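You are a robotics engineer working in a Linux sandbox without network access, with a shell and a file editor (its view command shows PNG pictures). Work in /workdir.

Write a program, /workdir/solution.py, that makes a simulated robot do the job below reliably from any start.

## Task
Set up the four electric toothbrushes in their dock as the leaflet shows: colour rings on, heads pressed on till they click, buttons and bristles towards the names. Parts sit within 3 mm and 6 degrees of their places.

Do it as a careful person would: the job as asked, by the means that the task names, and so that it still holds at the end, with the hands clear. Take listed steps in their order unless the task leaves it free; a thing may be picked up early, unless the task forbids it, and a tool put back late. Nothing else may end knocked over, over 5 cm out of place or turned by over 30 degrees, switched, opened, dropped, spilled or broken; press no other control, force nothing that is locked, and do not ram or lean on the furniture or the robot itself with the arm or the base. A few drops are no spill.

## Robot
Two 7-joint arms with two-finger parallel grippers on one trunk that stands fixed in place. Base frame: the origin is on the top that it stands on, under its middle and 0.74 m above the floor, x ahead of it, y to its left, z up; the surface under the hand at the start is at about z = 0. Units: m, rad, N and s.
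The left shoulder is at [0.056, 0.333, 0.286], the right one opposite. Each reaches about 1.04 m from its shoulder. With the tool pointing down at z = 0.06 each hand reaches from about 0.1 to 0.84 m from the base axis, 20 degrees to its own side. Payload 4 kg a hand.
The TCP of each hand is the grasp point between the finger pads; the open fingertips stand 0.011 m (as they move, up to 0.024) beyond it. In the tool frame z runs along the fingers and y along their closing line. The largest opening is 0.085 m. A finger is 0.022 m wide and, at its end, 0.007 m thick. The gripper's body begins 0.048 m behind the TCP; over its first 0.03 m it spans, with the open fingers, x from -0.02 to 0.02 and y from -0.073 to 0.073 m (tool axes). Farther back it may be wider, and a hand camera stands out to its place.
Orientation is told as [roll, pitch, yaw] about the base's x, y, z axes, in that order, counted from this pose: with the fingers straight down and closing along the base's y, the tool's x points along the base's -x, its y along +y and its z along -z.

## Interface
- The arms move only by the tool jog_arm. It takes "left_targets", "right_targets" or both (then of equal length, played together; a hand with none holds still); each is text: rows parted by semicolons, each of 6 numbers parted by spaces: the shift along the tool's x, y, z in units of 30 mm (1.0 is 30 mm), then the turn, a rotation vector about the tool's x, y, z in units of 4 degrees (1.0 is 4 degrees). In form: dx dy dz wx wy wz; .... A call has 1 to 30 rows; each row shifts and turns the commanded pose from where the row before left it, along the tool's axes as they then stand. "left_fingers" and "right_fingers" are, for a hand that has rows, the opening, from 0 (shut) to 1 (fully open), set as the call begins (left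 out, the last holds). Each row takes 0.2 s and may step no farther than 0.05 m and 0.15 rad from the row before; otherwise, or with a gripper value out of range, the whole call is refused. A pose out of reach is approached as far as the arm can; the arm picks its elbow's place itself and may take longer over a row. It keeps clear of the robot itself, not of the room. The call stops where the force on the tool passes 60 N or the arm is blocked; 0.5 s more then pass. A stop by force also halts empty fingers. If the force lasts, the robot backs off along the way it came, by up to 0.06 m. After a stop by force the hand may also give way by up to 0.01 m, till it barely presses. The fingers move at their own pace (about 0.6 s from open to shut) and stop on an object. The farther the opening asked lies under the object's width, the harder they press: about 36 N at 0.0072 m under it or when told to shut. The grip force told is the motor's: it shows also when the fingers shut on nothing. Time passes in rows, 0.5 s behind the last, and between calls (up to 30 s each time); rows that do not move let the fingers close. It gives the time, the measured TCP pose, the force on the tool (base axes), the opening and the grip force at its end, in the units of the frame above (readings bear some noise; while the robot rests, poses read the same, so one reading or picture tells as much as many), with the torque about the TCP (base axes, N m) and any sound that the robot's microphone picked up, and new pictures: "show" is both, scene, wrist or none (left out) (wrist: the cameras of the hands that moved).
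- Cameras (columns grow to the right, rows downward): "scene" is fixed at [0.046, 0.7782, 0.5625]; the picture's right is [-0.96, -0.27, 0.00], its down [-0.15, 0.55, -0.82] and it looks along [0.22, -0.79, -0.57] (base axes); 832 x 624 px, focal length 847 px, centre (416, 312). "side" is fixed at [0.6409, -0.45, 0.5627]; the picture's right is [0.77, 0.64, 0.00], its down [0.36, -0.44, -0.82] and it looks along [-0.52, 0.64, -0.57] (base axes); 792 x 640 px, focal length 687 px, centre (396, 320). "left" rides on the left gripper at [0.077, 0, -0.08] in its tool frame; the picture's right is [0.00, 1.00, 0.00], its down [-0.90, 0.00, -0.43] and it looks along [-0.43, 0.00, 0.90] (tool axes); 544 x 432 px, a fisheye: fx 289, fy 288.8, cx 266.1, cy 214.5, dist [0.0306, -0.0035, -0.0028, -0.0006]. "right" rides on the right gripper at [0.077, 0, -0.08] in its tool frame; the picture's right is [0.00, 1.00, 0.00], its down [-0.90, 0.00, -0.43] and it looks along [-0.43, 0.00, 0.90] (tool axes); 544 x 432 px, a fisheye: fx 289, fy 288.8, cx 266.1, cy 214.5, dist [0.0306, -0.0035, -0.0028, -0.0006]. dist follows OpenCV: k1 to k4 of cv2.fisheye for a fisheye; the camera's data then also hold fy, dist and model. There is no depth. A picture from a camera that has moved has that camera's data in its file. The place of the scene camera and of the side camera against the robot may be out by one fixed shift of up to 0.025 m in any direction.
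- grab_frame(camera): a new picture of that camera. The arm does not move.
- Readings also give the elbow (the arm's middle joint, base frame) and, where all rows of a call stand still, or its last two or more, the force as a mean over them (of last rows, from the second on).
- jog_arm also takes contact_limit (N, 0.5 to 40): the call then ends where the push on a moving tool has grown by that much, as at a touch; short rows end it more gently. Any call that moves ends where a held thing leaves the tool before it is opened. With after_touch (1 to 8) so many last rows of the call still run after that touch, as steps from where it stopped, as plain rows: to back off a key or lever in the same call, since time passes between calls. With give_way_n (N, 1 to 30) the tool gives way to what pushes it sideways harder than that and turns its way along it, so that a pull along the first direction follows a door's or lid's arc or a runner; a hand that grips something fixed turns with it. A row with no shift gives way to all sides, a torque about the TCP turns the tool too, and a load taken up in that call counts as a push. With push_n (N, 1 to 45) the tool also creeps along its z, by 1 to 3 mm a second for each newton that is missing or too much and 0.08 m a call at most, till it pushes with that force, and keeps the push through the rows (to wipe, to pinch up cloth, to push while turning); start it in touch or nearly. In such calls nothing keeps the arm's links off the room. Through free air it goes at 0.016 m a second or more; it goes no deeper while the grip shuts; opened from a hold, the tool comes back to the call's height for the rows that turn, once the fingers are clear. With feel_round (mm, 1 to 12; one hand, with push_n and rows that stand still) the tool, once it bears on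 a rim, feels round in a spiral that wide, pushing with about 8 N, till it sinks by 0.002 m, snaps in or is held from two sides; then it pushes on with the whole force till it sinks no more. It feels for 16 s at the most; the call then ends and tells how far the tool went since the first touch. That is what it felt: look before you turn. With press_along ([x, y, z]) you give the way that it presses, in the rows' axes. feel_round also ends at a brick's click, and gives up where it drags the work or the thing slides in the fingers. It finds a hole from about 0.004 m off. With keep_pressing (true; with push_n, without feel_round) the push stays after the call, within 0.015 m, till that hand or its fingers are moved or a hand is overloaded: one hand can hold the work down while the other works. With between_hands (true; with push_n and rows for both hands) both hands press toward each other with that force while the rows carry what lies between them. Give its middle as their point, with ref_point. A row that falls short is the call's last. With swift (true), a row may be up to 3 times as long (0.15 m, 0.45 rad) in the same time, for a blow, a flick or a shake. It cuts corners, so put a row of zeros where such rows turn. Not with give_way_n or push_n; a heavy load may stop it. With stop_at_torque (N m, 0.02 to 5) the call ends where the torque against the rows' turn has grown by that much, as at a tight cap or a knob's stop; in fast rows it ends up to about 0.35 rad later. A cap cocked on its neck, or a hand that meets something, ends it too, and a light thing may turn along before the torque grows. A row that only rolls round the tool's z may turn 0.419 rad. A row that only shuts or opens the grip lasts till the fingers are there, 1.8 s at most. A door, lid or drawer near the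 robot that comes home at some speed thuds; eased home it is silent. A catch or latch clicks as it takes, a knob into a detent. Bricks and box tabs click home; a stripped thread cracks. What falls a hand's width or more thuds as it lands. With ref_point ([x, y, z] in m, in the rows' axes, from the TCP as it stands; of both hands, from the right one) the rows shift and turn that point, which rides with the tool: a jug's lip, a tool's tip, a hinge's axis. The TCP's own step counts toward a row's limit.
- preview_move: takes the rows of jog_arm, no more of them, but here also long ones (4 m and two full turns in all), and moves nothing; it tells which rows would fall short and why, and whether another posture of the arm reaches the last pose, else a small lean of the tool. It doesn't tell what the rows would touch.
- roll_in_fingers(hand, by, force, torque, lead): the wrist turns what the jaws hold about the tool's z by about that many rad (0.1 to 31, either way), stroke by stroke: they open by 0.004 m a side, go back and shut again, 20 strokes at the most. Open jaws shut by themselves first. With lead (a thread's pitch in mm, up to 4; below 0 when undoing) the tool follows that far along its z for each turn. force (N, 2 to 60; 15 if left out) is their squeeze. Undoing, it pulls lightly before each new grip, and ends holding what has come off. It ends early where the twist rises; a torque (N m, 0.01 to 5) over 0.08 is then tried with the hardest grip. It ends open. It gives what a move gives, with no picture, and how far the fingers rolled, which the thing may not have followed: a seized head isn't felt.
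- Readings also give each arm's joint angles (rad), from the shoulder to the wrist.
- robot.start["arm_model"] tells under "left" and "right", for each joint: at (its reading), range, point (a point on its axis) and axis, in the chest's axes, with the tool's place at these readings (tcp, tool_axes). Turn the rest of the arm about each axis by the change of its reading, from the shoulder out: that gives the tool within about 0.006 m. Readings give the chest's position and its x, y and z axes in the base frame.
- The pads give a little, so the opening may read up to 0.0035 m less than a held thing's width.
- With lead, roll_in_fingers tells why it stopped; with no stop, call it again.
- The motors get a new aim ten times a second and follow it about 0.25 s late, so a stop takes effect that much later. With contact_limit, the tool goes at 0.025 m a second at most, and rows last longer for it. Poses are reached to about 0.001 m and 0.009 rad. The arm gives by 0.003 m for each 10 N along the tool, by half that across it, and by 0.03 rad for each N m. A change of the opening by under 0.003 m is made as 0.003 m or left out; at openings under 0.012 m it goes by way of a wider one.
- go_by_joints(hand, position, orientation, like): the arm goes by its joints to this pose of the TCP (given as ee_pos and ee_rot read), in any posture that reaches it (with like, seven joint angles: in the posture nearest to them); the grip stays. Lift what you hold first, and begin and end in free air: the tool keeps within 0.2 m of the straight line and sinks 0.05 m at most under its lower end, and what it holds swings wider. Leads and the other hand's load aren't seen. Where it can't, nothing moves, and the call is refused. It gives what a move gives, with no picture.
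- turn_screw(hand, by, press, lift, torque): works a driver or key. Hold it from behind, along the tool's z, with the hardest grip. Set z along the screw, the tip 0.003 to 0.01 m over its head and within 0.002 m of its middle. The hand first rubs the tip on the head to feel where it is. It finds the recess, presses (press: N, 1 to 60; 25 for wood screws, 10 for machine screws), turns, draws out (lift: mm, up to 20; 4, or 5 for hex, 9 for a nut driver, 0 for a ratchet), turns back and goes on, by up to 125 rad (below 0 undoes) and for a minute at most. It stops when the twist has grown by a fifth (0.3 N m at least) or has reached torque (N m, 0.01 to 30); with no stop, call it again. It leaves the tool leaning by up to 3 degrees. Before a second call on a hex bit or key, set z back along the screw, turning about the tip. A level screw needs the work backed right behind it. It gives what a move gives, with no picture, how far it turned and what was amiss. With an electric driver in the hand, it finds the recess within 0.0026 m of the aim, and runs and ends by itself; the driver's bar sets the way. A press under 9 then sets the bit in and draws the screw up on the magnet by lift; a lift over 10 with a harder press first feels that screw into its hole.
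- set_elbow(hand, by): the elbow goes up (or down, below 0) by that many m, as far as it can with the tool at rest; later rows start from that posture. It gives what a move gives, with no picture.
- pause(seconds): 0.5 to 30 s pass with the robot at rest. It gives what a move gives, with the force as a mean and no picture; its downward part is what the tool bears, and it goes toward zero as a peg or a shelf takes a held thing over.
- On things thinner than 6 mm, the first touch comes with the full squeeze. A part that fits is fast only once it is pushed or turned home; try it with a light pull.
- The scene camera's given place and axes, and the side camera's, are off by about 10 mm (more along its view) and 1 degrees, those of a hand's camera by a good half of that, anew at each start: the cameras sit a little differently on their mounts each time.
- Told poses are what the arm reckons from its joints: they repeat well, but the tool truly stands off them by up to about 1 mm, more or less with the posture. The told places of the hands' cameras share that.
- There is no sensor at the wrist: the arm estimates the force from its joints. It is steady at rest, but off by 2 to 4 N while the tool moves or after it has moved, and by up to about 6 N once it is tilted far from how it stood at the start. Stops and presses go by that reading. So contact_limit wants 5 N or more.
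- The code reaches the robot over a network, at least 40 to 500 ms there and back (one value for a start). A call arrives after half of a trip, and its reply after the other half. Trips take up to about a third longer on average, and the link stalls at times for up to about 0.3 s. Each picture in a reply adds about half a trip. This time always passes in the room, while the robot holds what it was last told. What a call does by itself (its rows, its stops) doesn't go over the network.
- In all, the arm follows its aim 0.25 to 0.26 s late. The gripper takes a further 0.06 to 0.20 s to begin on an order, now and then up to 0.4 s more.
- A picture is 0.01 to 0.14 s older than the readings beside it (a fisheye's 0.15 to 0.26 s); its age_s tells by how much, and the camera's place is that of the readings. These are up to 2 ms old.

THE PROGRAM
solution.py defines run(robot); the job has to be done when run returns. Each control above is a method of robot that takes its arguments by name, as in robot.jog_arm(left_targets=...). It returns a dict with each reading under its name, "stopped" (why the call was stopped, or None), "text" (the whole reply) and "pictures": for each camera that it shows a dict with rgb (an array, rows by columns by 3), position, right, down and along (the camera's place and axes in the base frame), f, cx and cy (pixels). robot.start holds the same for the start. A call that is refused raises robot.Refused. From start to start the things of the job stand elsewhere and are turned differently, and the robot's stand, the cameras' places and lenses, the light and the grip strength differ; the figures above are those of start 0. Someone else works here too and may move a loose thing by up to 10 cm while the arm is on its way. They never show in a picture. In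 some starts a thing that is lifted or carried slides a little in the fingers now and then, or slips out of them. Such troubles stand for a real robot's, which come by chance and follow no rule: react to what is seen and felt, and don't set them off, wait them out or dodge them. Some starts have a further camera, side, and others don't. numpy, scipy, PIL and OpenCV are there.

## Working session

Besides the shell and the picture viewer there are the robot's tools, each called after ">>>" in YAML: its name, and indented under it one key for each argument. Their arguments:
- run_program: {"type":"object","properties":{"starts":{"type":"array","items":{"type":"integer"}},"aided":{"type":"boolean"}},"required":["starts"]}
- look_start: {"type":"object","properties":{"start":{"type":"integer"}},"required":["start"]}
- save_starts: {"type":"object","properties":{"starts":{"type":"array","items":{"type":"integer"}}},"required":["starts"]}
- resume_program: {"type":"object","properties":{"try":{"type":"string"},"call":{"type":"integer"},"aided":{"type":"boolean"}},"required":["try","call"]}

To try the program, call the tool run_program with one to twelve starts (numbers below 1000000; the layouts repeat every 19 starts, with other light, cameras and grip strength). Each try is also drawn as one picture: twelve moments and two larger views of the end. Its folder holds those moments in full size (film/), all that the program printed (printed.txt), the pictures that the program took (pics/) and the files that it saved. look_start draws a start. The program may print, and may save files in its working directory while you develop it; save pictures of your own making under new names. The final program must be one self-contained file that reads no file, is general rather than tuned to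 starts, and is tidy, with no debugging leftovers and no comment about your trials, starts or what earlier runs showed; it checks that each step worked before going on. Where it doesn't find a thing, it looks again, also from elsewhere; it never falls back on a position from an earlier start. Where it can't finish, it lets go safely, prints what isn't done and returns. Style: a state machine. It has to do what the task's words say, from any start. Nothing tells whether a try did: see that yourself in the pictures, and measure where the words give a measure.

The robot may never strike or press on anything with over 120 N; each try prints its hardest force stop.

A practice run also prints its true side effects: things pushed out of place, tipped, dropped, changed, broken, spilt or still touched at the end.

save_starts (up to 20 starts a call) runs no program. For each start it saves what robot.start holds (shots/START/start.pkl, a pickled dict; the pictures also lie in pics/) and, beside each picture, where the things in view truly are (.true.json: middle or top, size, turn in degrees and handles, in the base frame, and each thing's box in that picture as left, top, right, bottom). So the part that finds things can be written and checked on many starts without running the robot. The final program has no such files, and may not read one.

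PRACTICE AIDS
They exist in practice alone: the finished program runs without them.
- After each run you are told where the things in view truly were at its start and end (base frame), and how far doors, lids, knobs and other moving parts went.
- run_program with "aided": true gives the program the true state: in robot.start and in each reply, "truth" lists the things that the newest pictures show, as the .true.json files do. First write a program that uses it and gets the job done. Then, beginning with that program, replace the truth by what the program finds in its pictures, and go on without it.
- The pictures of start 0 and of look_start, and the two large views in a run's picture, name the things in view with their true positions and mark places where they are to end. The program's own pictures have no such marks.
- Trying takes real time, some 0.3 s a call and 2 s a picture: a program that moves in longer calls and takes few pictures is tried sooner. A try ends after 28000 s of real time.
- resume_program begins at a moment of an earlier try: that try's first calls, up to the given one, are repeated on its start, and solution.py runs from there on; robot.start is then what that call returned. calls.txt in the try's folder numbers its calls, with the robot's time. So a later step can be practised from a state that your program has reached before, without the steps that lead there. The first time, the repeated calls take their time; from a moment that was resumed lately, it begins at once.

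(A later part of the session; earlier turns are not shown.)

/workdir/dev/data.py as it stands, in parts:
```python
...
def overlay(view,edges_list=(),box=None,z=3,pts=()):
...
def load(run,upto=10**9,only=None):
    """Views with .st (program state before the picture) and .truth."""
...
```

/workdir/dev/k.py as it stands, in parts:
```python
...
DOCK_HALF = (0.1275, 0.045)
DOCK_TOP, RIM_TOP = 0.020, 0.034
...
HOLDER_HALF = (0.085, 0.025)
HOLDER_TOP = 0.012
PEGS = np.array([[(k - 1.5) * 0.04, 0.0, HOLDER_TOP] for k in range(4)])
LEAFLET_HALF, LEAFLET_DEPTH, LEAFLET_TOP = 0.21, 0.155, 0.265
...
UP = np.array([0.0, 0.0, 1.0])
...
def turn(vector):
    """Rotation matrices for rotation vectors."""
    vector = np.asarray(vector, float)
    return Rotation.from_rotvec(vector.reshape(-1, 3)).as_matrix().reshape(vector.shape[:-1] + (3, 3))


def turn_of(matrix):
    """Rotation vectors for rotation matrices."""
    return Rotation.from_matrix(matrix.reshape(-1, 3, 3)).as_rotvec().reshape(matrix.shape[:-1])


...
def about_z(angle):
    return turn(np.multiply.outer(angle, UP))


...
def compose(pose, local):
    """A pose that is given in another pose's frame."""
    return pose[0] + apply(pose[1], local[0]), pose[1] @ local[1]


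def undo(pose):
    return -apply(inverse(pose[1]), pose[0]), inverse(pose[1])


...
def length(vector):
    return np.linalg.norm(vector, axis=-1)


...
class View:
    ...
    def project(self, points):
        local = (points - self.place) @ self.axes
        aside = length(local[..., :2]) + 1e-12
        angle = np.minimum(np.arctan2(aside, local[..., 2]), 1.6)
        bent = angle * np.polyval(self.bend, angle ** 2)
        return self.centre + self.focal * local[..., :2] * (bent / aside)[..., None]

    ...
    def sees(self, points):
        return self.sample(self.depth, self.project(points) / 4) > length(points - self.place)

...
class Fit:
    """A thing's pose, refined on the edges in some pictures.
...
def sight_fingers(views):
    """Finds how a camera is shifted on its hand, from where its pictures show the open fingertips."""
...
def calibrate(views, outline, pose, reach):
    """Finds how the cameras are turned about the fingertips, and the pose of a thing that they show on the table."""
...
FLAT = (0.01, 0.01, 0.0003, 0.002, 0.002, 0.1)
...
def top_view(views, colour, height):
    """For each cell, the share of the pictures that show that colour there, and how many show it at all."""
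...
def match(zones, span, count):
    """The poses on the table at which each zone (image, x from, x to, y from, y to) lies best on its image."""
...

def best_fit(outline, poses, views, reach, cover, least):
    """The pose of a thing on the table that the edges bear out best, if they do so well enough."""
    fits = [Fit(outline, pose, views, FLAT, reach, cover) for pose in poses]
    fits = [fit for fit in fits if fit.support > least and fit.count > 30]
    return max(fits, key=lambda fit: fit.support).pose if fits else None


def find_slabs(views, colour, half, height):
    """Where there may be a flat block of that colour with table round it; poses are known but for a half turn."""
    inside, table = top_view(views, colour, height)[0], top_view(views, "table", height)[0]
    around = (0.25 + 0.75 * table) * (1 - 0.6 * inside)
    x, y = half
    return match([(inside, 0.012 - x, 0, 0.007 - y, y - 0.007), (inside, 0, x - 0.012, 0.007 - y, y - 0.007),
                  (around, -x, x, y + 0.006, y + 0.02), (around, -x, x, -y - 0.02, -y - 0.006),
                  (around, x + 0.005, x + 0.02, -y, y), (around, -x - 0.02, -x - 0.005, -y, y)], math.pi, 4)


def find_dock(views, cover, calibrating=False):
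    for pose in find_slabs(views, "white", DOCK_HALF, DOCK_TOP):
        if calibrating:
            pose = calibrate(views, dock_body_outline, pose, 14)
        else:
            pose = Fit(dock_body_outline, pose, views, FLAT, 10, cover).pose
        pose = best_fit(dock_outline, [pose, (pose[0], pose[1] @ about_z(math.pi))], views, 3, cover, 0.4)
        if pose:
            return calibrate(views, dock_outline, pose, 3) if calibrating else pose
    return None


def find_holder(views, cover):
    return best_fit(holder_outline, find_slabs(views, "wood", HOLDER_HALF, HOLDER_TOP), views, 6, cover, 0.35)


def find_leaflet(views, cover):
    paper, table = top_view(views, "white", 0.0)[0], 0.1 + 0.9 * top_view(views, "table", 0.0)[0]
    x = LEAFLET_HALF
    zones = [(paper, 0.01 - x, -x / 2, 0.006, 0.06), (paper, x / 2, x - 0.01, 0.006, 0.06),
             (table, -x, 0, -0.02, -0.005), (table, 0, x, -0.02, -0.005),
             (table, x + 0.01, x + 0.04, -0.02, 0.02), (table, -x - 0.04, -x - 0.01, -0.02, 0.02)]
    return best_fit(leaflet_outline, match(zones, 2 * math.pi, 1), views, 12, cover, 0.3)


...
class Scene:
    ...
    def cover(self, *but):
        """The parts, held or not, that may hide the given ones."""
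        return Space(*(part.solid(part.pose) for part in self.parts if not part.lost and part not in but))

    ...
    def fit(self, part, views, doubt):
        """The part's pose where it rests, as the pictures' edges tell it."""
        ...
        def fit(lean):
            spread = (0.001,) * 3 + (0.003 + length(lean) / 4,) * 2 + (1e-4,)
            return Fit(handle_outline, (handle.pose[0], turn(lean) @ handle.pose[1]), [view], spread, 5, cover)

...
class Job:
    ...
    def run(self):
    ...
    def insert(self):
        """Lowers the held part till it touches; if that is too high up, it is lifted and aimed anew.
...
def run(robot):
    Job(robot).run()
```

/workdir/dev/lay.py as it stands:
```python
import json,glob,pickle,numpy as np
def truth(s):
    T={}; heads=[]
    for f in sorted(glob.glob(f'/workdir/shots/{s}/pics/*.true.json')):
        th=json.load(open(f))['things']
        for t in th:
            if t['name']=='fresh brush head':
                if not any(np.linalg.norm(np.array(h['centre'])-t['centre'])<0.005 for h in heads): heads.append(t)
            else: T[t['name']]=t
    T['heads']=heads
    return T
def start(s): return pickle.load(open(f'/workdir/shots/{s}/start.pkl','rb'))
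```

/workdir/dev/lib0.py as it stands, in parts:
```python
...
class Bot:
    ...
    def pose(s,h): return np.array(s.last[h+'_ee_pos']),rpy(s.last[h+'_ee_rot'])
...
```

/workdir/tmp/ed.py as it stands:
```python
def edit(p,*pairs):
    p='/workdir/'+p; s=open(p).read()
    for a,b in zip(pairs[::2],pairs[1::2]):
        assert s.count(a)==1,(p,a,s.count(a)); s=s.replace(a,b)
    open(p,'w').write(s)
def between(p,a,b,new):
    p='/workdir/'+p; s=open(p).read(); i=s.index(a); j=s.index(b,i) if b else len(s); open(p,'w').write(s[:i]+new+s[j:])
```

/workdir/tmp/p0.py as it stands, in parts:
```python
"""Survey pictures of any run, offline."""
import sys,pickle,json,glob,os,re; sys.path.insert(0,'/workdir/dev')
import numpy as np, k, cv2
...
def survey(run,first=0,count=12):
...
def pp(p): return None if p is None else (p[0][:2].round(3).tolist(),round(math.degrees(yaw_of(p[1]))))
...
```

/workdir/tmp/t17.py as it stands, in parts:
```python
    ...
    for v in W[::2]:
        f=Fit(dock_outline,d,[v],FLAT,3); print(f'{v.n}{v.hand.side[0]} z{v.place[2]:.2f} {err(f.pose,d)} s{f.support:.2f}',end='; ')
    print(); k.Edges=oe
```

View /workdir/tmp/v1.png

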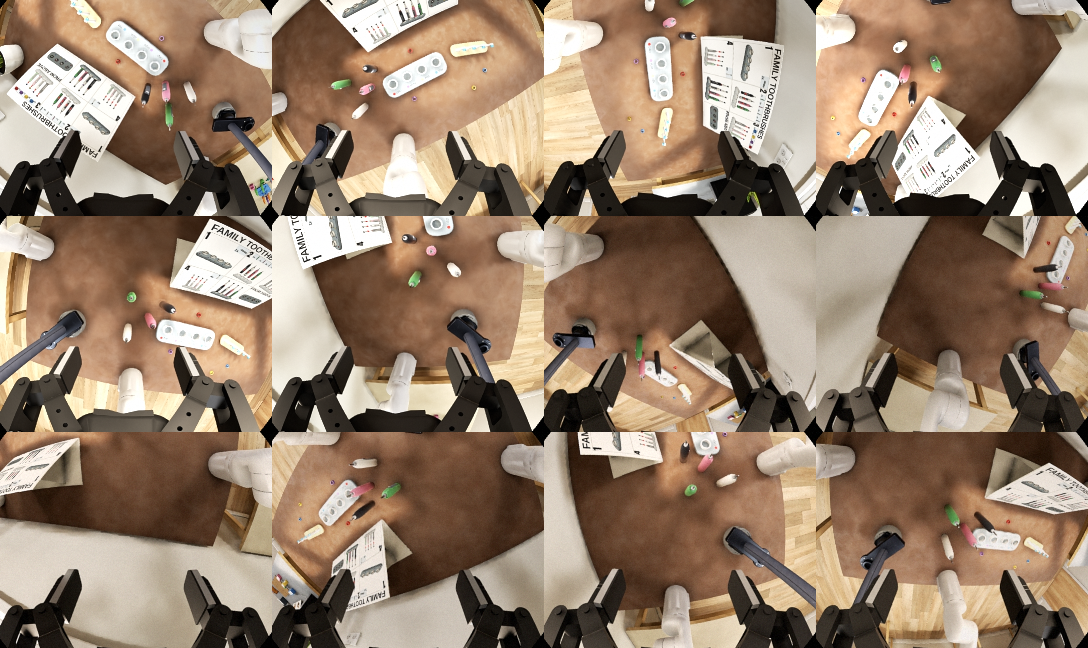

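View /workdir/tmp/v2.png

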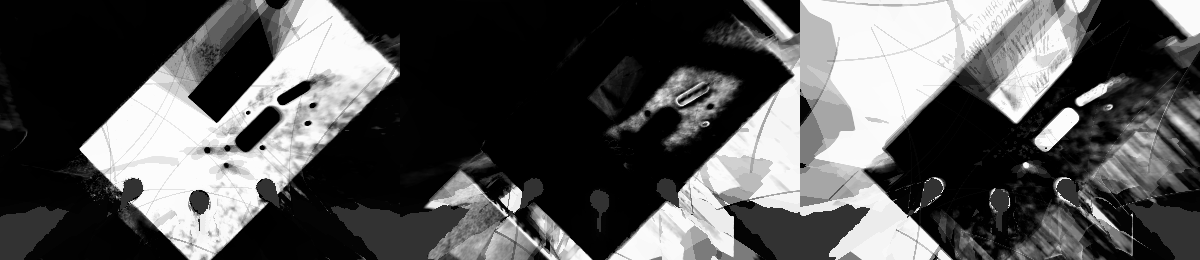

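```bash
cd /workdir; cat > tmp/p1.py <<'EOF'
from p0 import *
from multiprocessing import Pool
def slabs(inside,table,half,n=4):
    around = (0.25 + 0.75 * table) * (1 - 0.6 * inside); x,y=half
    return match([(inside, 0.012 - x, 0, 0.007 - y, y - 0.007), (inside, 0, x - 0.012, 0.007 - y, y - 0.007),
                  (around, -x, x, y + 0.006, y + 0.02), (around, -x, x, -y - 0.02, -y - 0.006),
                  (around, x + 0.005, x + 0.02, -y, y), (around, -x - 0.02, -x - 0.005, -y, y)], math.pi, n)
def one(run):
    try:
        sc,V=survey(run)
        for h in sc.hands: sight_fingers([v for v in V if v.hand is h])
        dock=find_dock(V,None,True); lf=find_leaflet(V,None); old=find_holder(V,None)
        o=f'{run} '+('' if dock else 'NODOCK ')+('' if lf else 'NOLEAF ')
        t,c=top_view(V,'table',HOLDER_TOP)
        for nm,ins in(('wood',top_view(V,'wood',HOLDER_TOP)[0]),('not',(1-t)*(c>0))):
            o+=nm+':'
            for p in slabs(ins.astype(np.float32),t,HOLDER_HALF):
                f=Fit(holder_outline,p,V,FLAT,6,None)
                tag='*' if old and length(f.pose[0]-old[0])<0.004 else 'D' if dock and length(f.pose[0]-dock[0])<0.1 else '~' if old and length(f.pose[0]-old[0])<0.06 else ''
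                o+=f' {tag}{f.support:.2f}/{f.count}'
            o+=' | '
        return o
    except Exception as e: return f'{run} ERR {e!r}'
runs=[os.path.basename(d) for d in sorted(glob.glob('/workdir/runs/0*')) if os.path.basename(d)[:3] in('030','031','033','034','040','045')]
with Pool(os.cpu_count()) as P:
    for o in P.imap(one,runs): print(o,flush=True)
EOF
nproc; free -g | head -2; cd tmp; export OPENBLAS_NUM_THREADS=1; time python p1.py
```

```text
2
               total        used        free      shared  buff/cache   available
Mem:               3           0           3           0           0           3
030_start82 wood: *0.49/315 ~0.11/75 | not: *0.48/309 0.26/190 0.08/66 ~0.11/75 | 
030_start83 wood: *0.66/571 0.19/158 | not: *0.66/566 0.07/51 0.22/175 0.12/101 | 
030_start84 wood: *0.45/326 0.19/149 | not: *0.45/327 0.07/58 0.07/61 ~0.16/114 | 
030_start85 wood: *0.59/447 0.12/101 | not: *0.59/447 0.10/100 0.16/112 D0.11/90 | 
030_start86 wood: *0.65/563 0.07/24 0.16/141 0.04/17 | not: *0.65/563 0.05/43 0.09/78 0.10/72 | 
030_start87 wood: *0.57/504 0.15/128 | not: *0.58/509 0.19/156 0.16/128 0.09/78 | 
030_start88 wood: *0.55/386 0.27/186 | not: *0.55/383 0.16/120 D0.13/119 D0.20/173 | 
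030_start89 wood: *0.49/373 | not: *0.49/375 0.17/138 0.05/42 0.08/70 | 
030_start90 wood: *0.57/343 0.07/44 ~0.16/85 | not: *0.57/343 ~0.21/106 0.06/43 0.07/51 | 
030_start91 wood: *0.62/534 0.13/116 | not: *0.62/534 ~0.10/88 0.13/107 0.05/48 | 
031_start86 ERR IndexError('list index out of range')
033_start115 wood: *0.62/529 0.11/94 | not: *0.62/531 0.12/84 0.12/93 0.17/141 | 
033_start119 wood: *0.62/509 | not: *0.62/516 0.04/17 0.04/19 0.05/41 | 
033_start120 wood: *0.47/320 ~0.14/91 | not: *0.48/325 0.21/149 0.11/92 0.14/98 | 
033_start92 wood: *0.60/519 ~0.22/193 | not: *0.59/512 ~0.20/179 0.05/39 D0.44/354 | 
033_start93 wood: *0.58/401 ~0.07/51 | not: *0.59/406 0.11/78 D0.06/51 0.18/119 | 
033_start94 wood: *0.45/304 0.15/106 0.17/109 | not: *0.45/304 0.18/145 0.16/101 0.08/65 | 
033_start95 wood: *0.70/582 | not: *0.70/582 ~0.10/84 0.17/119 0.23/196 | 
033_start97 wood: *0.63/404 0.18/124 ~0.27/158 | not: *0.63/404 ~0.16/96 0.07/47 0.12/99 | 
033_start98 wood: *0.58/493 0.15/126 | not: *0.58/493 D0.11/90 0.08/53 0.10/89 | 
033_start99 wood: *0.60/485 0.14/124 | not: *0.60/485 0.17/125 0.05/37 0.06/50 | 
034_start121 wood: *0.65/558 | not: *0.65/560 0.08/58 0.10/79 0.20/159 | 
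034_start122 wood: *0.47/343 0.17/82 0.17/97 0.17/138 | not: *0.47/345 0.08/70 0.10/86 ~0.18/125 | 
034_start123 wood: *0.59/451 | not: *0.58/448 0.12/115 0.09/73 ~0.17/117 | 
034_start124 wood: *0.57/499 | not: *0.57/499 0.06/47 0.04/35 0.09/67 | 
034_start125 wood: *0.66/567 0.12/105 | not: *0.67/576 0.15/122 0.12/108 0.11/88 | 
034_start126 wood: *0.54/367 0.16/102 | not: *0.54/368 0.10/74 D0.14/129 0.14/87 | 
034_start127 wood: *0.59/447 | not: *0.58/436 0.18/147 0.09/70 0.15/123 | 
034_start128 wood: *0.57/360 0.06/39 0.17/93 | not: *0.57/360 ~0.15/86 0.06/41 D0.13/102 | 
034_start129 wood: *0.68/597 | not: *0.67/592 ~0.22/194 0.05/41 0.06/54 | 
034_start130 wood: *0.63/553 | not: *0.63/553 ~0.21/186 0.05/44 D0.49/406 | 
034_start131 wood: *0.53/369 0.30/218 | not: *0.53/369 0.12/88 D0.11/96 0.21/136 | 
034_start132 wood: *0.46/315 0.15/110 0.15/94 | not: *0.46/315 0.10/76 0.15/98 0.10/79 | 
040_start133 wood: *0.68/559 | not: *0.67/554 0.19/125 ~0.12/99 0.18/148 | 
040_start134 wood: *0.64/550 | not: *0.64/546 0.10/70 0.11/84 0.18/157 | 
040_start135 wood: *0.61/395 0.17/123 ~0.17/107 | not: *0.61/395 ~0.17/107 0.08/59 0.15/109 | 
040_start136 wood: *0.59/517 0.15/131 | not: *0.59/516 D0.10/86 0.03/23 0.14/123 | 
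040_start137 wood: *0.64/524 0.16/139 ~0.23/173 | not: *0.65/529 ~0.21/163 D0.04/36 0.05/39 | 
040_start138 wood: *0.63/517 | not: *0.63/518 0.16/72 0.24/116 D0.05/41 | 
040_start139 wood: *0.45/309 0.18/121 | not: *0.46/311 0.21/150 0.12/96 0.20/165 | 
040_start140 wood: *0.60/524 0.10/88 | not: *0.61/533 0.09/63 0.16/125 0.09/70 | 
040_start141 NODOCK wood: *0.45/321 0.18/146 0.03/15 | not: *0.45/321 0.07/59 0.13/111 ~0.19/128 | 
040_start142 wood: *0.58/439 | not: *0.57/431 0.10/100 0.10/88 0.19/129 | 
040_start143 wood: *0.67/585 | not: *0.67/585 0.06/50 0.05/41 0.10/74 | 
040_start144 wood: *0.65/564 0.12/100 0.15/127 | not: *0.65/567 0.19/150 0.11/90 0.11/102 | 
045_start145 wood: *0.50/343 0.17/112 | not: *0.50/343 0.09/72 0.15/100 D0.15/138 | 
045_start146 wood: *0.50/382 | not: *0.50/380 0.12/102 0.07/58 0.12/101 | 
045_start147 wood: *0.65/383 0.05/30 0.03/13 0.14/56 | not: *0.65/383 ~0.25/125 0.20/145 0.12/90 | 
045_start148 wood: *0.65/561 0.13/112 | not: *0.65/561 ~0.24/205 0.05/43 0.07/56 | 
045_start149 wood: *0.62/541 0.19/82 0.22/89 ~0.19/169 | not: *0.62/541 ~0.19/169 0.05/43 D0.48/391 | 
045_start150 wood: *0.50/360 0.22/158 | not: *0.50/359 0.08/59 D0.09/79 ~0.19/132 | 
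045_start151 wood: *0.50/339 0.12/86 | not: *0.50/339 0.15/115 ~0.16/100 0.15/121 | 
045_start152 wood: *0.64/534 0.15/103 | not: *0.64/530 ~0.15/125 0.24/157 0.11/92 | 
045_start153 wood: *0.57/485 0.09/79 | not: *0.57/485 0.12/107 0.14/107 0.13/96 | 
045_start154 wood: 0.21/147 0.27/163 0.16/103 0.18/100 | not: 0.68/421 0.30/170 0.10/88 0.08/61 | 
045_start155 wood: *0.60/511 0.15/103 0.09/29 0.15/79 | not: *0.60/514 0.09/80 0.14/126 0.10/69 | 
045_start156 wood: *0.56/452 0.16/138 | not: *0.56/452 0.12/96 ~0.15/134 0.06/45 | 
real	5m59.620s
user	11m23.899s
sys	0m2.807s
```

```bash
cd /workdir; grep -l "looking again" runs/*/printed.txt; cd tmp; python p0.py 040_start141; grep -n "find_holder\|find_slabs\|find_dock\|\"wood\"" ../src/*.py
```

```text
runs/014_start43/printed.txt
runs/014_start44/printed.txt
runs/040_start141/printed.txt
runs/045_start154/printed.txt
dock None leaflet ([0.478, -0.063], -47) holder ([0.547, -0.26], 131)
[([0.545, -0.255], 130), ([0.505, -0.21], 105), ([0.22, -0.485], 140)] [([0.29, -0.185], 30)]
../src/d_view.py:8:    "wood": (-72, 24, 0.11, 0.45, 0.25, 9),
../src/f_find.py:55:def find_slabs(views, colour, half, height):
../src/f_find.py:65:def find_dock(views, cover, calibrating=False):
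../src/f_find.py:66:    for pose in find_slabs(views, "white", DOCK_HALF, DOCK_TOP):
../src/f_find.py:77:def find_holder(views, cover):
../src/f_find.py:78:    return best_fit(holder_outline, find_slabs(views, "wood", HOLDER_HALF, HOLDER_TOP), views, 6, cover, 0.35)
../src/h_scene.py:98:        dock = find_dock(views, None, calibrating=True)
../src/h_scene.py:99:        leaflet, holder = find_leaflet(views, None), find_holder(views, None)
../src/h_scene.py:309:        dock = fit.pose if fit.support > 0.35 and fit.count > 20 else find_dock([view], self.cover())
../src/h_scene.py:329:            self._move_dock(find_dock(views, self.cover()) or self.dock)
../src/h_scene.py:331:            self.holder = find_holder(views, self.cover()) or self.holder
```

```bash
cd /workdir/tmp; cat ../runs/040_start141/printed.txt; cat > p2.py <<'EOF'
from p0 import *
from data import overlay
sc,V=survey(sys.argv[1])
for h in sc.hands: sight_fingers([v for v in V if v.hand is h]); print(h.mount[0]*1000)
p=find_slabs(V,'white',DOCK_HALF,DOCK_TOP)[0]
p=calibrate(V,dock_body_outline,p,14); print(pp(p),[np.degrees(turn_of(h.mount[1])).round(2) for h in sc.hands])
for q in (p,(p[0],p[1]@about_z(math.pi))):
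    f=Fit(dock_outline,q,V,FLAT,3,None); print(pp(f.pose),f.support,f.count,[round(float((e.found&(abs(e.offset)<0.8)).mean()),2) for e in f.edges if len(e.found)])
    if q is p or f.support>b.support: b=f
ims=[cv2.resize(overlay(e.view,[e]),(330,300)) for e in b.edges if len(e.found)>20]; ims+=[0*ims[0]]*(-len(ims)%4)
cv2.imwrite('v1.png',np.vstack([np.hstack(ims[i:i+4]) for i in range(0,len(ims),4)]))
EOF
export OPENBLAS_NUM_THREADS=1; python p2.py 040_start141
```

```text
The dock, the holder or the leaflet was not found; looking again.
All four toothbrushes are set up.
[-3.45830844 11.3778973  -4.08147146]
[ 2.17844872 -1.58908437 -6.10041519]
([0.291, -0.187], 28) [array([-0.39,  0.22, -0.11]), array([0.62, 0.32, 0.1 ])]
([0.29, -0.186], 28) 0.38935406698564595 1302 [0.2, 0.29, 0.38, 0.42, 0.33, 0.44, 0.42, 0.56, 0.7, 0.3, 0.28]
([0.292, -0.187], -151) 0.11513157894736842 385 [0.09, 0.08, 0.09, 0.05, 0.05, 0.11, 0.2, 0.2, 0.12, 0.13, 0.13]
```

View /workdir/tmp/v1.png

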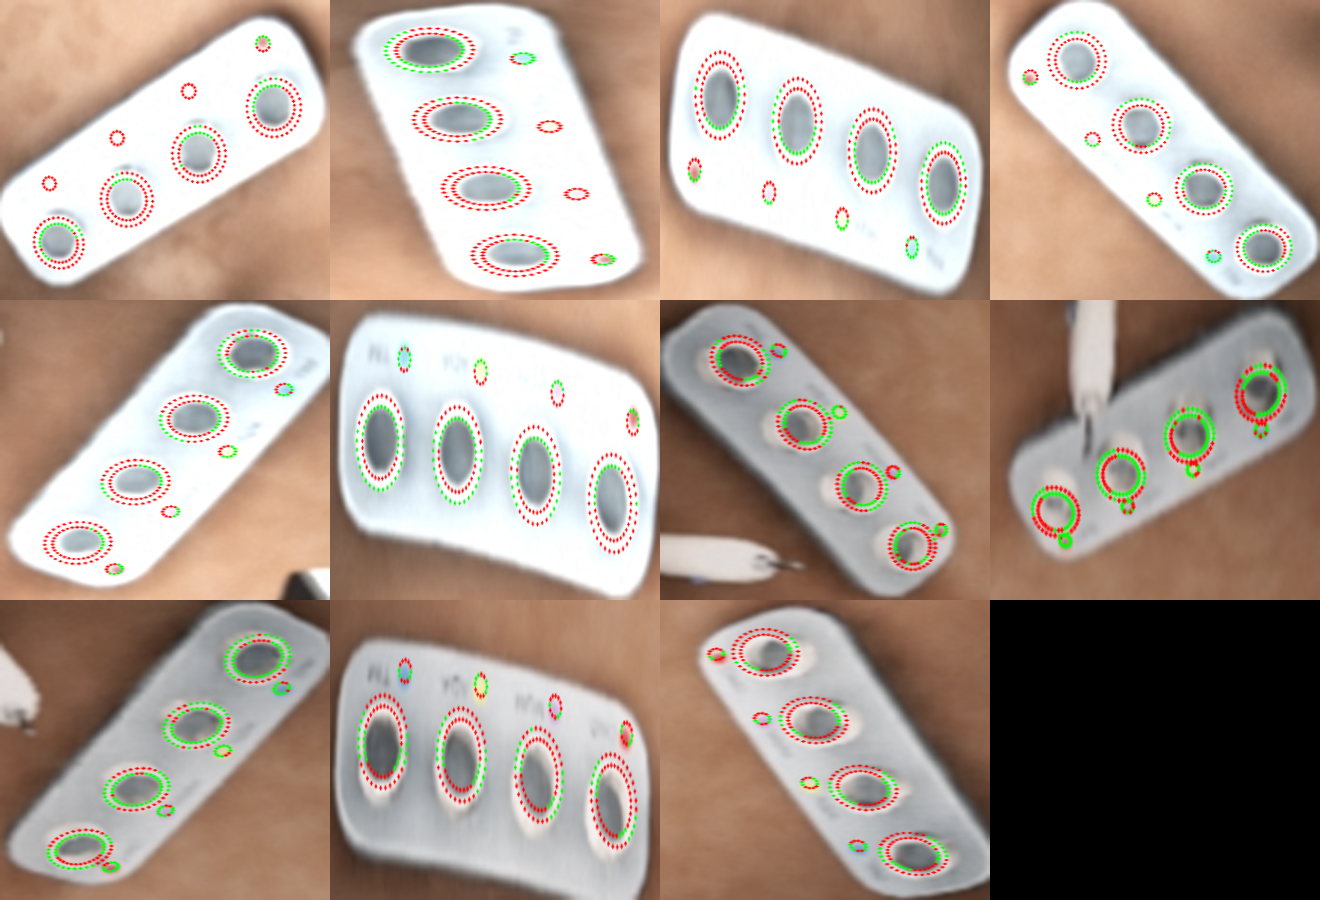

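```bash
cd /workdir; cat > tmp/p3.py <<'EOF'
from p0 import *
from multiprocessing import Pool
def slabs(inside,table,half,n=4):
    around = (0.25 + 0.75 * table) * (1 - 0.6 * inside); x,y=half
    return match([(inside, 0.012 - x, 0, 0.007 - y, y - 0.007), (inside, 0, x - 0.012, 0.007 - y, y - 0.007),
                  (around, -x, x, y + 0.006, y + 0.02), (around, -x, x, -y - 0.02, -y - 0.006),
                  (around, x + 0.005, x + 0.02, -y, y), (around, -x - 0.02, -x - 0.005, -y, y)], math.pi, n)
def one(run):
    try:
        sc,V=survey(run)
        for h in sc.hands: sight_fingers([v for v in V if v.hand is h])
        m0=[h.mount for h in sc.hands]
        t,c=top_view(V,'table',DOCK_TOP); o=run[4:]+' '
        W=find_slabs(V,'white',DOCK_HALF,DOCK_TOP); N=slabs(((1-t)*(c>0)).astype(np.float32),t,DOCK_HALF)
        o+=f'same {length(W[0][0]-N[0][0])<0.012} '
        for p in N[:3][::-1]:
            for h,m in zip(sc.hands,m0): h.mount=m
            p=calibrate(V,dock_body_outline,p,14)
            s=sorted([Fit(dock_outline,q,V,FLAT,3,None).support for q in (p,(p[0],p[1]@about_z(math.pi)))])
            o+=f' {s[1]:.2f}/{s[0]:.2f}'
        paper, table = top_view(V, "white", 0.0)[0], 0.1 + 0.9 * top_view(V, "table", 0.0)[0]; x = LEAFLET_HALF
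        zones = [(paper, 0.01 - x, -x / 2, 0.006, 0.06), (paper, x / 2, x - 0.01, 0.006, 0.06),
             (table, -x, 0, -0.02, -0.005), (table, 0, x, -0.02, -0.005),
             (table, x + 0.01, x + 0.04, -0.02, 0.02), (table, -x - 0.04, -x - 0.01, -0.02, 0.02)]
        o+=' leaf'
        for p in match(zones,2*math.pi,3): o+=f' {Fit(leaflet_outline,p,V,FLAT,12,None).support:.2f}'
        return o
    except Exception as e: return f'{run} ERR {e!r}'
runs=[os.path.basename(d) for d in sorted(glob.glob('/workdir/runs/0*')) if os.path.basename(d)[:3] in('030','033','034','040','045')]
with Pool(os.cpu_count()) as P:
    for o in P.imap(one,runs): print(o,flush=True)
EOF
cd tmp; export OPENBLAS_NUM_THREADS=1; time python p3.py
```

```text
start82 same True  0.15/0.13 0.18/0.17 0.89/0.20 leaf 0.85 0.48 0.12
start83 same True  0.12/0.09 0.58/0.15 leaf 0.64 0.41 0.14
start84 same True  0.14/0.11 0.14/0.11 0.87/0.20 leaf 0.68 0.34 0.19
start85 same True  0.14/0.13 0.78/0.21 leaf 0.73 0.14 0.42
start86 same True  0.10/0.07 0.76/0.17 leaf 0.75 0.53 0.45
start87 same True  0.14/0.12 0.91/0.23 leaf 0.76 0.44 0.50
start88 same True  0.16/0.15 0.74/0.22 leaf 0.71 0.46 0.49
start89 same True  0.11/0.10 0.79/0.20 leaf 0.70 0.10 0.36
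start90 same True  0.13/0.13 0.18/0.17 0.68/0.21 leaf 0.71 0.11 0.47
start91 same True  0.17/0.17 0.13/0.12 0.92/0.24 leaf 0.69 0.50 0.44
start115 same True  0.13/0.12 0.12/0.11 0.85/0.18 leaf 0.70 0.50 0.23
start119 same True  0.20/0.13 0.11/0.11 0.82/0.21 leaf 0.79 0.09 0.46
start120 same True  0.15/0.15 0.16/0.15 0.92/0.24 leaf 0.74 0.48 0.43
start92 same True  0.14/0.14 0.10/0.10 0.74/0.17 leaf 0.70 0.70 0.41
start93 same True  0.24/0.14 0.14/0.13 0.74/0.17 leaf 0.75 0.52 0.12
start94 same True  0.16/0.15 0.19/0.18 0.91/0.24 leaf 0.93 0.53 0.13
start95 same True  0.15/0.14 0.11/0.10 0.86/0.17 leaf 0.90 0.50 0.56
start97 same True  0.12/0.11 0.15/0.14 0.68/0.18 leaf 0.66 0.43 0.26
start98 same True  0.10/0.10 0.75/0.24 leaf 0.56 0.39 0.36
start99 same True  0.19/0.17 0.12/0.11 0.92/0.26 leaf 0.75 0.46 0.51
start121 same True  0.12/0.12 0.87/0.23 leaf 0.81 0.48 0.52
start122 same True  0.14/0.14 0.14/0.12 0.79/0.19 leaf 0.62 0.44 0.41
start123 same True  0.11/0.11 0.77/0.15 leaf 0.86 0.15 0.56
start124 same True  0.12/0.11 0.88/0.22 leaf 0.72 0.48 0.44
start125 same True  0.10/0.10 0.80/0.19 leaf 0.77 0.44 0.49
start126 same True  0.13/0.11 0.84/0.16 leaf 0.66 0.37 0.43
start127 same True  0.13/0.13 0.82/0.20 leaf 0.69 0.41 0.46
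start128 same True  0.17/0.14 0.15/0.15 0.80/0.21 leaf 0.71 0.48 0.09
start129 same True  0.12/0.10 0.83/0.19 leaf 0.63 0.13 0.48
start130 same True  0.16/0.14 0.10/0.10 0.80/0.17 leaf 0.57 0.41 0.38
start131 same True  0.17/0.15 0.17/0.16 0.84/0.22 leaf 0.60 0.41 0.12
start132 same True  0.20/0.14 0.15/0.14 0.89/0.22 leaf 0.76 0.46 0.39
start133 same True  0.10/0.09 0.13/0.12 0.86/0.19 leaf 0.84 0.49 0.55
start134 same True  0.09/0.06 0.79/0.15 leaf 0.57 0.13 0.43
start135 same True  0.15/0.15 0.18/0.15 0.78/0.19 leaf 0.71 0.44 0.40
start136 same True  0.14/0.11 0.92/0.22 leaf 0.82 0.51 0.46
start137 same True  0.11/0.09 0.13/0.12 0.81/0.17 leaf 0.72 0.44 0.10
start138 same True  0.13/0.12 0.92/0.24 leaf 0.79 0.45 0.11
start139 same True  0.14/0.13 0.20/0.18 0.88/0.22 leaf 0.80 0.11 0.51
start140 same True  0.14/0.12 0.73/0.20 leaf 0.54 0.39 0.41
start141 same True  0.12/0.09 0.14/0.11 0.39/0.12 leaf 0.54 0.38 0.09
start142 same True  0.12/0.11 0.89/0.20 leaf 0.81 0.51 0.14
start143 same True  0.11/0.10 0.93/0.23 leaf 0.70 0.46 0.43
start144 same True  0.21/0.14 0.11/0.10 0.80/0.16 leaf 0.80 0.50 0.11
start145 same True  0.20/0.17 0.14/0.13 0.88/0.23 leaf 0.50 0.38 0.18
start146 same True  0.14/0.13 0.81/0.24 leaf 0.57 0.37 0.33
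start147 same True  0.15/0.14 0.17/0.15 0.77/0.20 leaf 0.72 0.43 0.10
start148 same True  0.11/0.11 0.90/0.23 leaf 0.79 0.55 0.49
start149 same True  0.15/0.13 0.10/0.10 0.77/0.19 leaf 0.67 0.48 0.43
start150 same True  0.18/0.16 0.15/0.15 0.69/0.20 leaf 0.79 0.48 0.14
start151 same True  0.18/0.12 0.15/0.14 0.93/0.23 leaf 0.83 0.49 0.11
start152 same True  0.10/0.08 0.11/0.09 0.76/0.20 leaf 0.69 0.43 0.12
start153 same True  0.15/0.14 0.13/0.13 0.91/0.22 leaf 0.74 0.49 0.23
start154 same True  0.11/0.11 0.13/0.13 0.53/0.14 leaf 0.88 0.19 0.56
start155 same True  0.11/0.11 0.84/0.21 leaf 0.77 0.45 0.49
start156 same True  0.13/0.11 0.94/0.27 leaf 0.81 0.46 0.52
real	5m2.917s
user	9m36.762s
sys	0m1.494s
```

```bash
cd /workdir/tmp; cat > o3.py <<'EOF'
from ed import *
between('src/f_find.py','def best_fit(','def find_leaflet(','''def best_fit(outline, poses, views, reach, cover, least):
    """The pose of a thing on the table that the edges bear out best, if they do so well enough."""
    fits = [Fit(outline, pose, views, FLAT, reach, cover) for pose in poses]
    fits = [fit for fit in fits if fit.support > least and fit.count > 30]
    return max(fits, key=lambda fit: fit.support).pose if fits else None


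def find_slabs(views, half, height):
    """Where there may be a flat block with table round it; poses are known but for a half turn."""
    table, count = top_view(views, "table", height)
    inside = np.where(count > 0, 1 - table, table)
    around = (0.25 + 0.75 * table) * (1 - 0.6 * inside)
    x, y = half
    return match([(inside, 0.012 - x, 0, 0.007 - y, y - 0.007), (inside, 0, x - 0.012, 0.007 - y, y - 0.007),
                  (around, -x, x, y + 0.006, y + 0.02), (around, -x, x, -y - 0.02, -y - 0.006),
                  (around, x + 0.005, x + 0.02, -y, y), (around, -x - 0.02, -x - 0.005, -y, y)], math.pi, 4)


def find_dock(views, cover, calibrating=False):
    """Where glare washes out most of the sockets' edges, those that are left have to fit one way round only."""
    for pose in find_slabs(views, DOCK_HALF, DOCK_TOP):
        if calibrating:
            pose = calibrate(views, dock_body_outline, pose, 14)
        else:
            pose = Fit(dock_body_outline, pose, views, FLAT, 10, cover).pose
        fits = [Fit(dock_outline, (pose[0], pose[1] @ about_z(spin)), views, FLAT, 3, cover) for spin in (0, math.pi)]
        wrong, right = sorted(fits, key=lambda fit: fit.support)
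        if right.support > np.clip(2.3 * wrong.support, 0.2 if calibrating else 0.3, 0.4) and right.count > 30:
            return calibrate(views, dock_outline, right.pose, 3) if calibrating else right.pose
    return None


def find_holder(views, cover, dock):
    poses = [pose for pose in find_slabs(views, HOLDER_HALF, HOLDER_TOP)
             if (np.abs(compose(undo(dock), pose)[0][:2]) > DOCK_HALF).any()]
    return best_fit(holder_outline, poses, views, 6, cover, 0.35)


''')
edit('src/d_view.py','''    "wood": (-72, 24, 0.11, 0.45, 0.25, 9),
''','')
edit('src/h_scene.py','leaflet, holder = find_leaflet(views, None), find_holder(views, None)','leaflet, holder = find_leaflet(views, None), dock and find_holder(views, None, dock)',
'''            self.holder = find_holder(views, self.cover()) or self.holder
''','''            holder = find_holder(views, self.cover(), self.dock)
            if holder and length(holder[0] - self.holder[0]) < 0.15:
                self.holder = holder
''')
EOF
python o3.py; cd ..; cat src/*.py > dev/k.py; cp dev/stub.py solution.py; cat dev/cfg.py; grep -n "DOCK_HALF\b.*=" src/a_head.py
```

```text
SEED=0; RESUME=0; STOP=0; NOSWEEP=0; HIDE=None
SHIFT={}
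def drops(rng):
    return []
def sabotage(rng):
    return [(int(4*k+rng.integers(4)),str(rng.choice(['CARRY','CARRY','CARRY','INSERT']))) for k in range(3)]
19:DOCK_HALF = (0.1275, 0.045)
```

>>> run_program:
  starts: [154]
  aided: true

```text
start 154: the program ran to its end; ended at 2210 s after 553 calls; force stops 0; side effects: none; picture: runs/046_start154/film.png
truly, at the start (base frame, m): toothbrush dock middle [0.35, -0.286, 0.017], turned -45.0 degrees; black toothbrush handle middle [0.327, -0.13, 0.085], turned -29.0 degrees; red brush ring middle [0.434, -0.241, 0.004], turned 143.0 degrees; white toothbrush handle middle [0.172, -0.132, 0.085], turned -83.0 degrees; purple brush ring middle [0.26, -0.313, 0.004], turned -149.0 degrees; pink toothbrush handle middle [0.257, -0.138, 0.085], turned 25.0 degrees; yellow brush ring middle [0.381, -0.539, 0.004], turned -177.0 degrees; green toothbrush handle middle [0.247, -0.04, 0.085], turned -73.0 degrees; blue brush ring middle [0.469, -0.562, 0.004], turned -111.0 degrees; fresh brush head middle [0.495, -0.414, 0.05], turned -59.0 degrees; fresh brush head middle [0.515, -0.448, 0.05], turned -59.0 degrees; fresh brush head middle [0.536, -0.483, 0.05], turned -59.0 degrees; fresh brush head middle [0.556, -0.517, 0.05], turned -59.0 degrees; leaflet middle [0.604, -0.154, 0.133], turned -42.0 degrees; brush head holder middle [0.527, -0.465, 0.014], turned -59.0 degrees
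truly, at the end (base frame, m): toothbrush dock middle [0.35, -0.286, 0.017], turned -45.0 degrees; black toothbrush handle middle [0.293, -0.216, 0.105], turned -44.0 degrees; red brush ring middle [0.293, -0.216, 0.164], turned 127.0 degrees; white toothbrush handle middle [0.335, -0.26, 0.105], turned -43.0 degrees; purple brush ring middle [0.335, -0.259, 0.164], turned -153.0 degrees; pink toothbrush handle middle [0.378, -0.302, 0.105], turned -45.0 degrees; yellow brush ring middle [0.378, -0.302, 0.164], turned -133.0 degrees; green toothbrush handle middle [0.42, -0.344, 0.105], turned -45.0 degrees; blue brush ring middle [0.42, -0.344, 0.164], turned -52.0 degrees; fresh brush head middle [0.376, -0.303, 0.206], turned -46.0 degrees; fresh brush head middle [0.291, -0.218, 0.207], turned -45.0 degrees; fresh brush head middle [0.418, -0.345, 0.208], turned -46.0 degrees; fresh brush head middle [0.334, -0.261, 0.207], turned -46.0 degrees
#363 Trouble in INSERT: the place for the head of the black brush is not where it was
#414 Trouble in GRASP: something is not where it was
#487 Trouble in GRASP: the head of the white brush is not plain to see
All four toothbrushes are set up.
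3777s cpu 1989 calls 553
```

```bash
cd /workdir; cp dev/solution_045.py solution.py; grep -v "^   #" runs/046_start154/log.txt | awk '{c=$NF; gsub(/[^0-9.]/,"",c); if (c+0>4 || /TROUBLE/ || /SEARCH|SURVEY/) print}' | cut -c1-290
```

```text
#0-23 SURVEY - Ha0LOST Ha1(-1,-0,0,83°) Ha2(-1,-0,0,-25°) Ha3(-0,0,-0,73°) Ri0(-2,-0,-0) Ri1(-2,2,-0) Ri2(-1,-1,-0) Ri3(-3,1,-0) He0(-1,-1,1,4°) He1LOST He2LOST He3LOST [109s cpu56.1]
#23-27 SEARCH Ha0 Ha0(0,0,-0,29°) Ha1(-1,-0,0,83°) Ha2(-1,-0,0,-25°) Ha3(-0,0,-0,73°) Ri0(-2,-0,-0) Ri1(-2,2,-0) Ri2(-1,-1,-0) Ri3(-3,1,-0) He0(-1,-1,1,4°) He1LOST He2LOST He3LOST [29s cpu5.1]
#27-53 SEARCH He1 Ha0(0,0,-0,29°) Ha1(-1,-0,0,83°) Ha2(-1,-0,0,-25°) Ha3(-0,0,-0,73°) Ri0(-2,-0,-0) Ri1(-2,2,-0) Ri2(-1,-1,-0) Ri3(-3,1,-0) He0(-1,-1,1,4°) He1(-12,17,-40,-2°) He2LOST He3LOST [421s cpu260.1]
#53-77 SEARCH He2 Ha0(0,0,-0,29°) Ha1(-1,-0,0,83°) Ha2(-1,-0,0,-25°) Ha3(-0,0,-0,73°) Ri0(-2,-0,-0) Ri1(-2,2,-0) Ri2(-1,-1,-0) Ri3(-3,1,-0) He0(-1,-1,1,4°) He1(-12,17,-40,-2°) He2(-1,0,1,-3°) He3LOST [569s cpu402.1]
#77-105 SEARCH He3 Ha0(0,0,-0,29°) Ha1(-1,-0,0,83°) Ha2(-1,-0,0,-25°) Ha3(-0,0,-0,73°) Ri0(-2,-0,-0) Ri1(-2,2,-0) Ri2(-1,-1,-0) Ri3(-3,1,-0) He0(-1,-1,1,4°) He1(-12,17,-40,-2°) He2(-1,0,1,-3°) He3(-1,0,1,-0°) [1058s cpu842.1]
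#204-227 SEARCH Ha2 Ha0(-2,0,-0,-1°) Ha1(-0,1,-0,10°) Ha2(-1,0,0,-0°) Ha3(-1,0,-0,-0°) Ri0(-2,-0,-0) Ri1(-2,2,-0) Ri2(-1,-1,-0) Ri3(-3,1,-0) He0(-1,-1,1,4°) He1(-12,17,-40,-2°) He2(-1,0,1,-3°) He3(-1,0,1,-0°) [247s cpu141.2]
#360-363 INSERT He0 TROUBLE the place for the head of the black brush is not where it was
#374-377 SEARCH He0 Ha0(-1,-0,-1,-0°) Ha1(-1,1,-1,-2°) Ha2(-0,0,-1,0°) Ha3(-0,1,-1,1°) Ri0(-2,-0,-1) Ri1(0,1,-1) Ri2(-0,0,-1) Ri3(1,1,-1) He0(-1,0,0,1°) He1(-12,17,-40,-2°) He2(-1,0,1,-3°) He3(-1,0,1,-0°) [9s cpu4.1]
#411-414 GRASP He2 TROUBLE something is not where it was
#415-420 SEARCH He2 Ha0(-1,-1,-1,-0°) Ha1(-1,0,-1,-2°) Ha2(-1,-1,-1,0°) Ha3(-1,-0,-1,1°) Ri0(-2,-1,-1) Ri1(-0,0,-1) Ri2(-1,-1,-1) Ri3(0,-0,-1) He0(-2,-0,-1,-0°) He1(-12,17,-40,-2°) He2(-1,0,1,2°) He3(-1,0,1,-0°) [26s cpu13.2]
#448-451 SEARCH Ri2 Ha0(-2,-1,-1,1°) Ha1(-1,1,-1,-1°) Ha2(-2,-0,-1,1°) Ha3(0,2,-1,2°) Ri0(-3,-1,-1) Ri1(-0,1,-1) Ri2(-1,0,-1) Ri3(1,2,-1) He0(-1,-0,-1,0°) He1(-52,86,-40,-2°) He2(-2,-0,-1,1°) He3(-0,0,1,-0°) [8s cpu1.7]
#482-487 GRASP He1 TROUBLE the head of the white brush is not plain to see
#489-516 SEARCH He1 Ha0(-2,-1,-1,1°) Ha1(-1,1,-1,-1°) Ha2(-1,0,-1,1°) Ha3(-2,1,-1,2°) Ri0(-3,-1,-1) Ri1(-0,1,-1) Ri2(-0,0,-1) Ri3(-1,2,-1) He0(-2,-0,-2,1°) He1(-1,0,0,-0°) He2(-1,-0,-1,1°) He3(-2,1,-3,1°) [349s cpu200.5]
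```

```bash
cd /workdir/tmp; cat > p4.py <<'EOF'
import sys; sys.path.insert(0,'/workdir/dev')
from data import *
from k import *
H,V=load('046_start154',110)
st=V[-1].st; hp=st['holder']; ims=[]
for v in V:
    P=compose(hp,(np.concatenate([PEGS,PEGS+0.08*UP]),np.eye(3)))[0]; px=v.project(P)
    if not v.sees(P).all(): continue
    lo=np.maximum(px.min(0)-14,0).astype(int); hi=np.minimum(px.max(0)+14,v.size).astype(int); c=(lo+hi)//2; r=max(hi-lo)//2
    im=cv2.getRectSubPix(v.rgb[:,:,::-1].copy(),(2*int(r),2*int(r)),tuple(map(float,c))); im=cv2.resize(im,(260,260),interpolation=cv2.INTER_CUBIC)
    cv2.putText(im,f'{v.n}{v.hand.side[0]}',(3,14),0,0.5,(0,0,0),1); ims.append(im)
ims=ims[:20]; ims+=[0*ims[0]]*(-len(ims)%5)
cv2.imwrite('v1.png',np.vstack([np.hstack(ims[i:i+5]) for i in range(0,len(ims),5)]))
EOF
export OPENBLAS_NUM_THREADS=1; python p4.py
```

```text
(no output)
```

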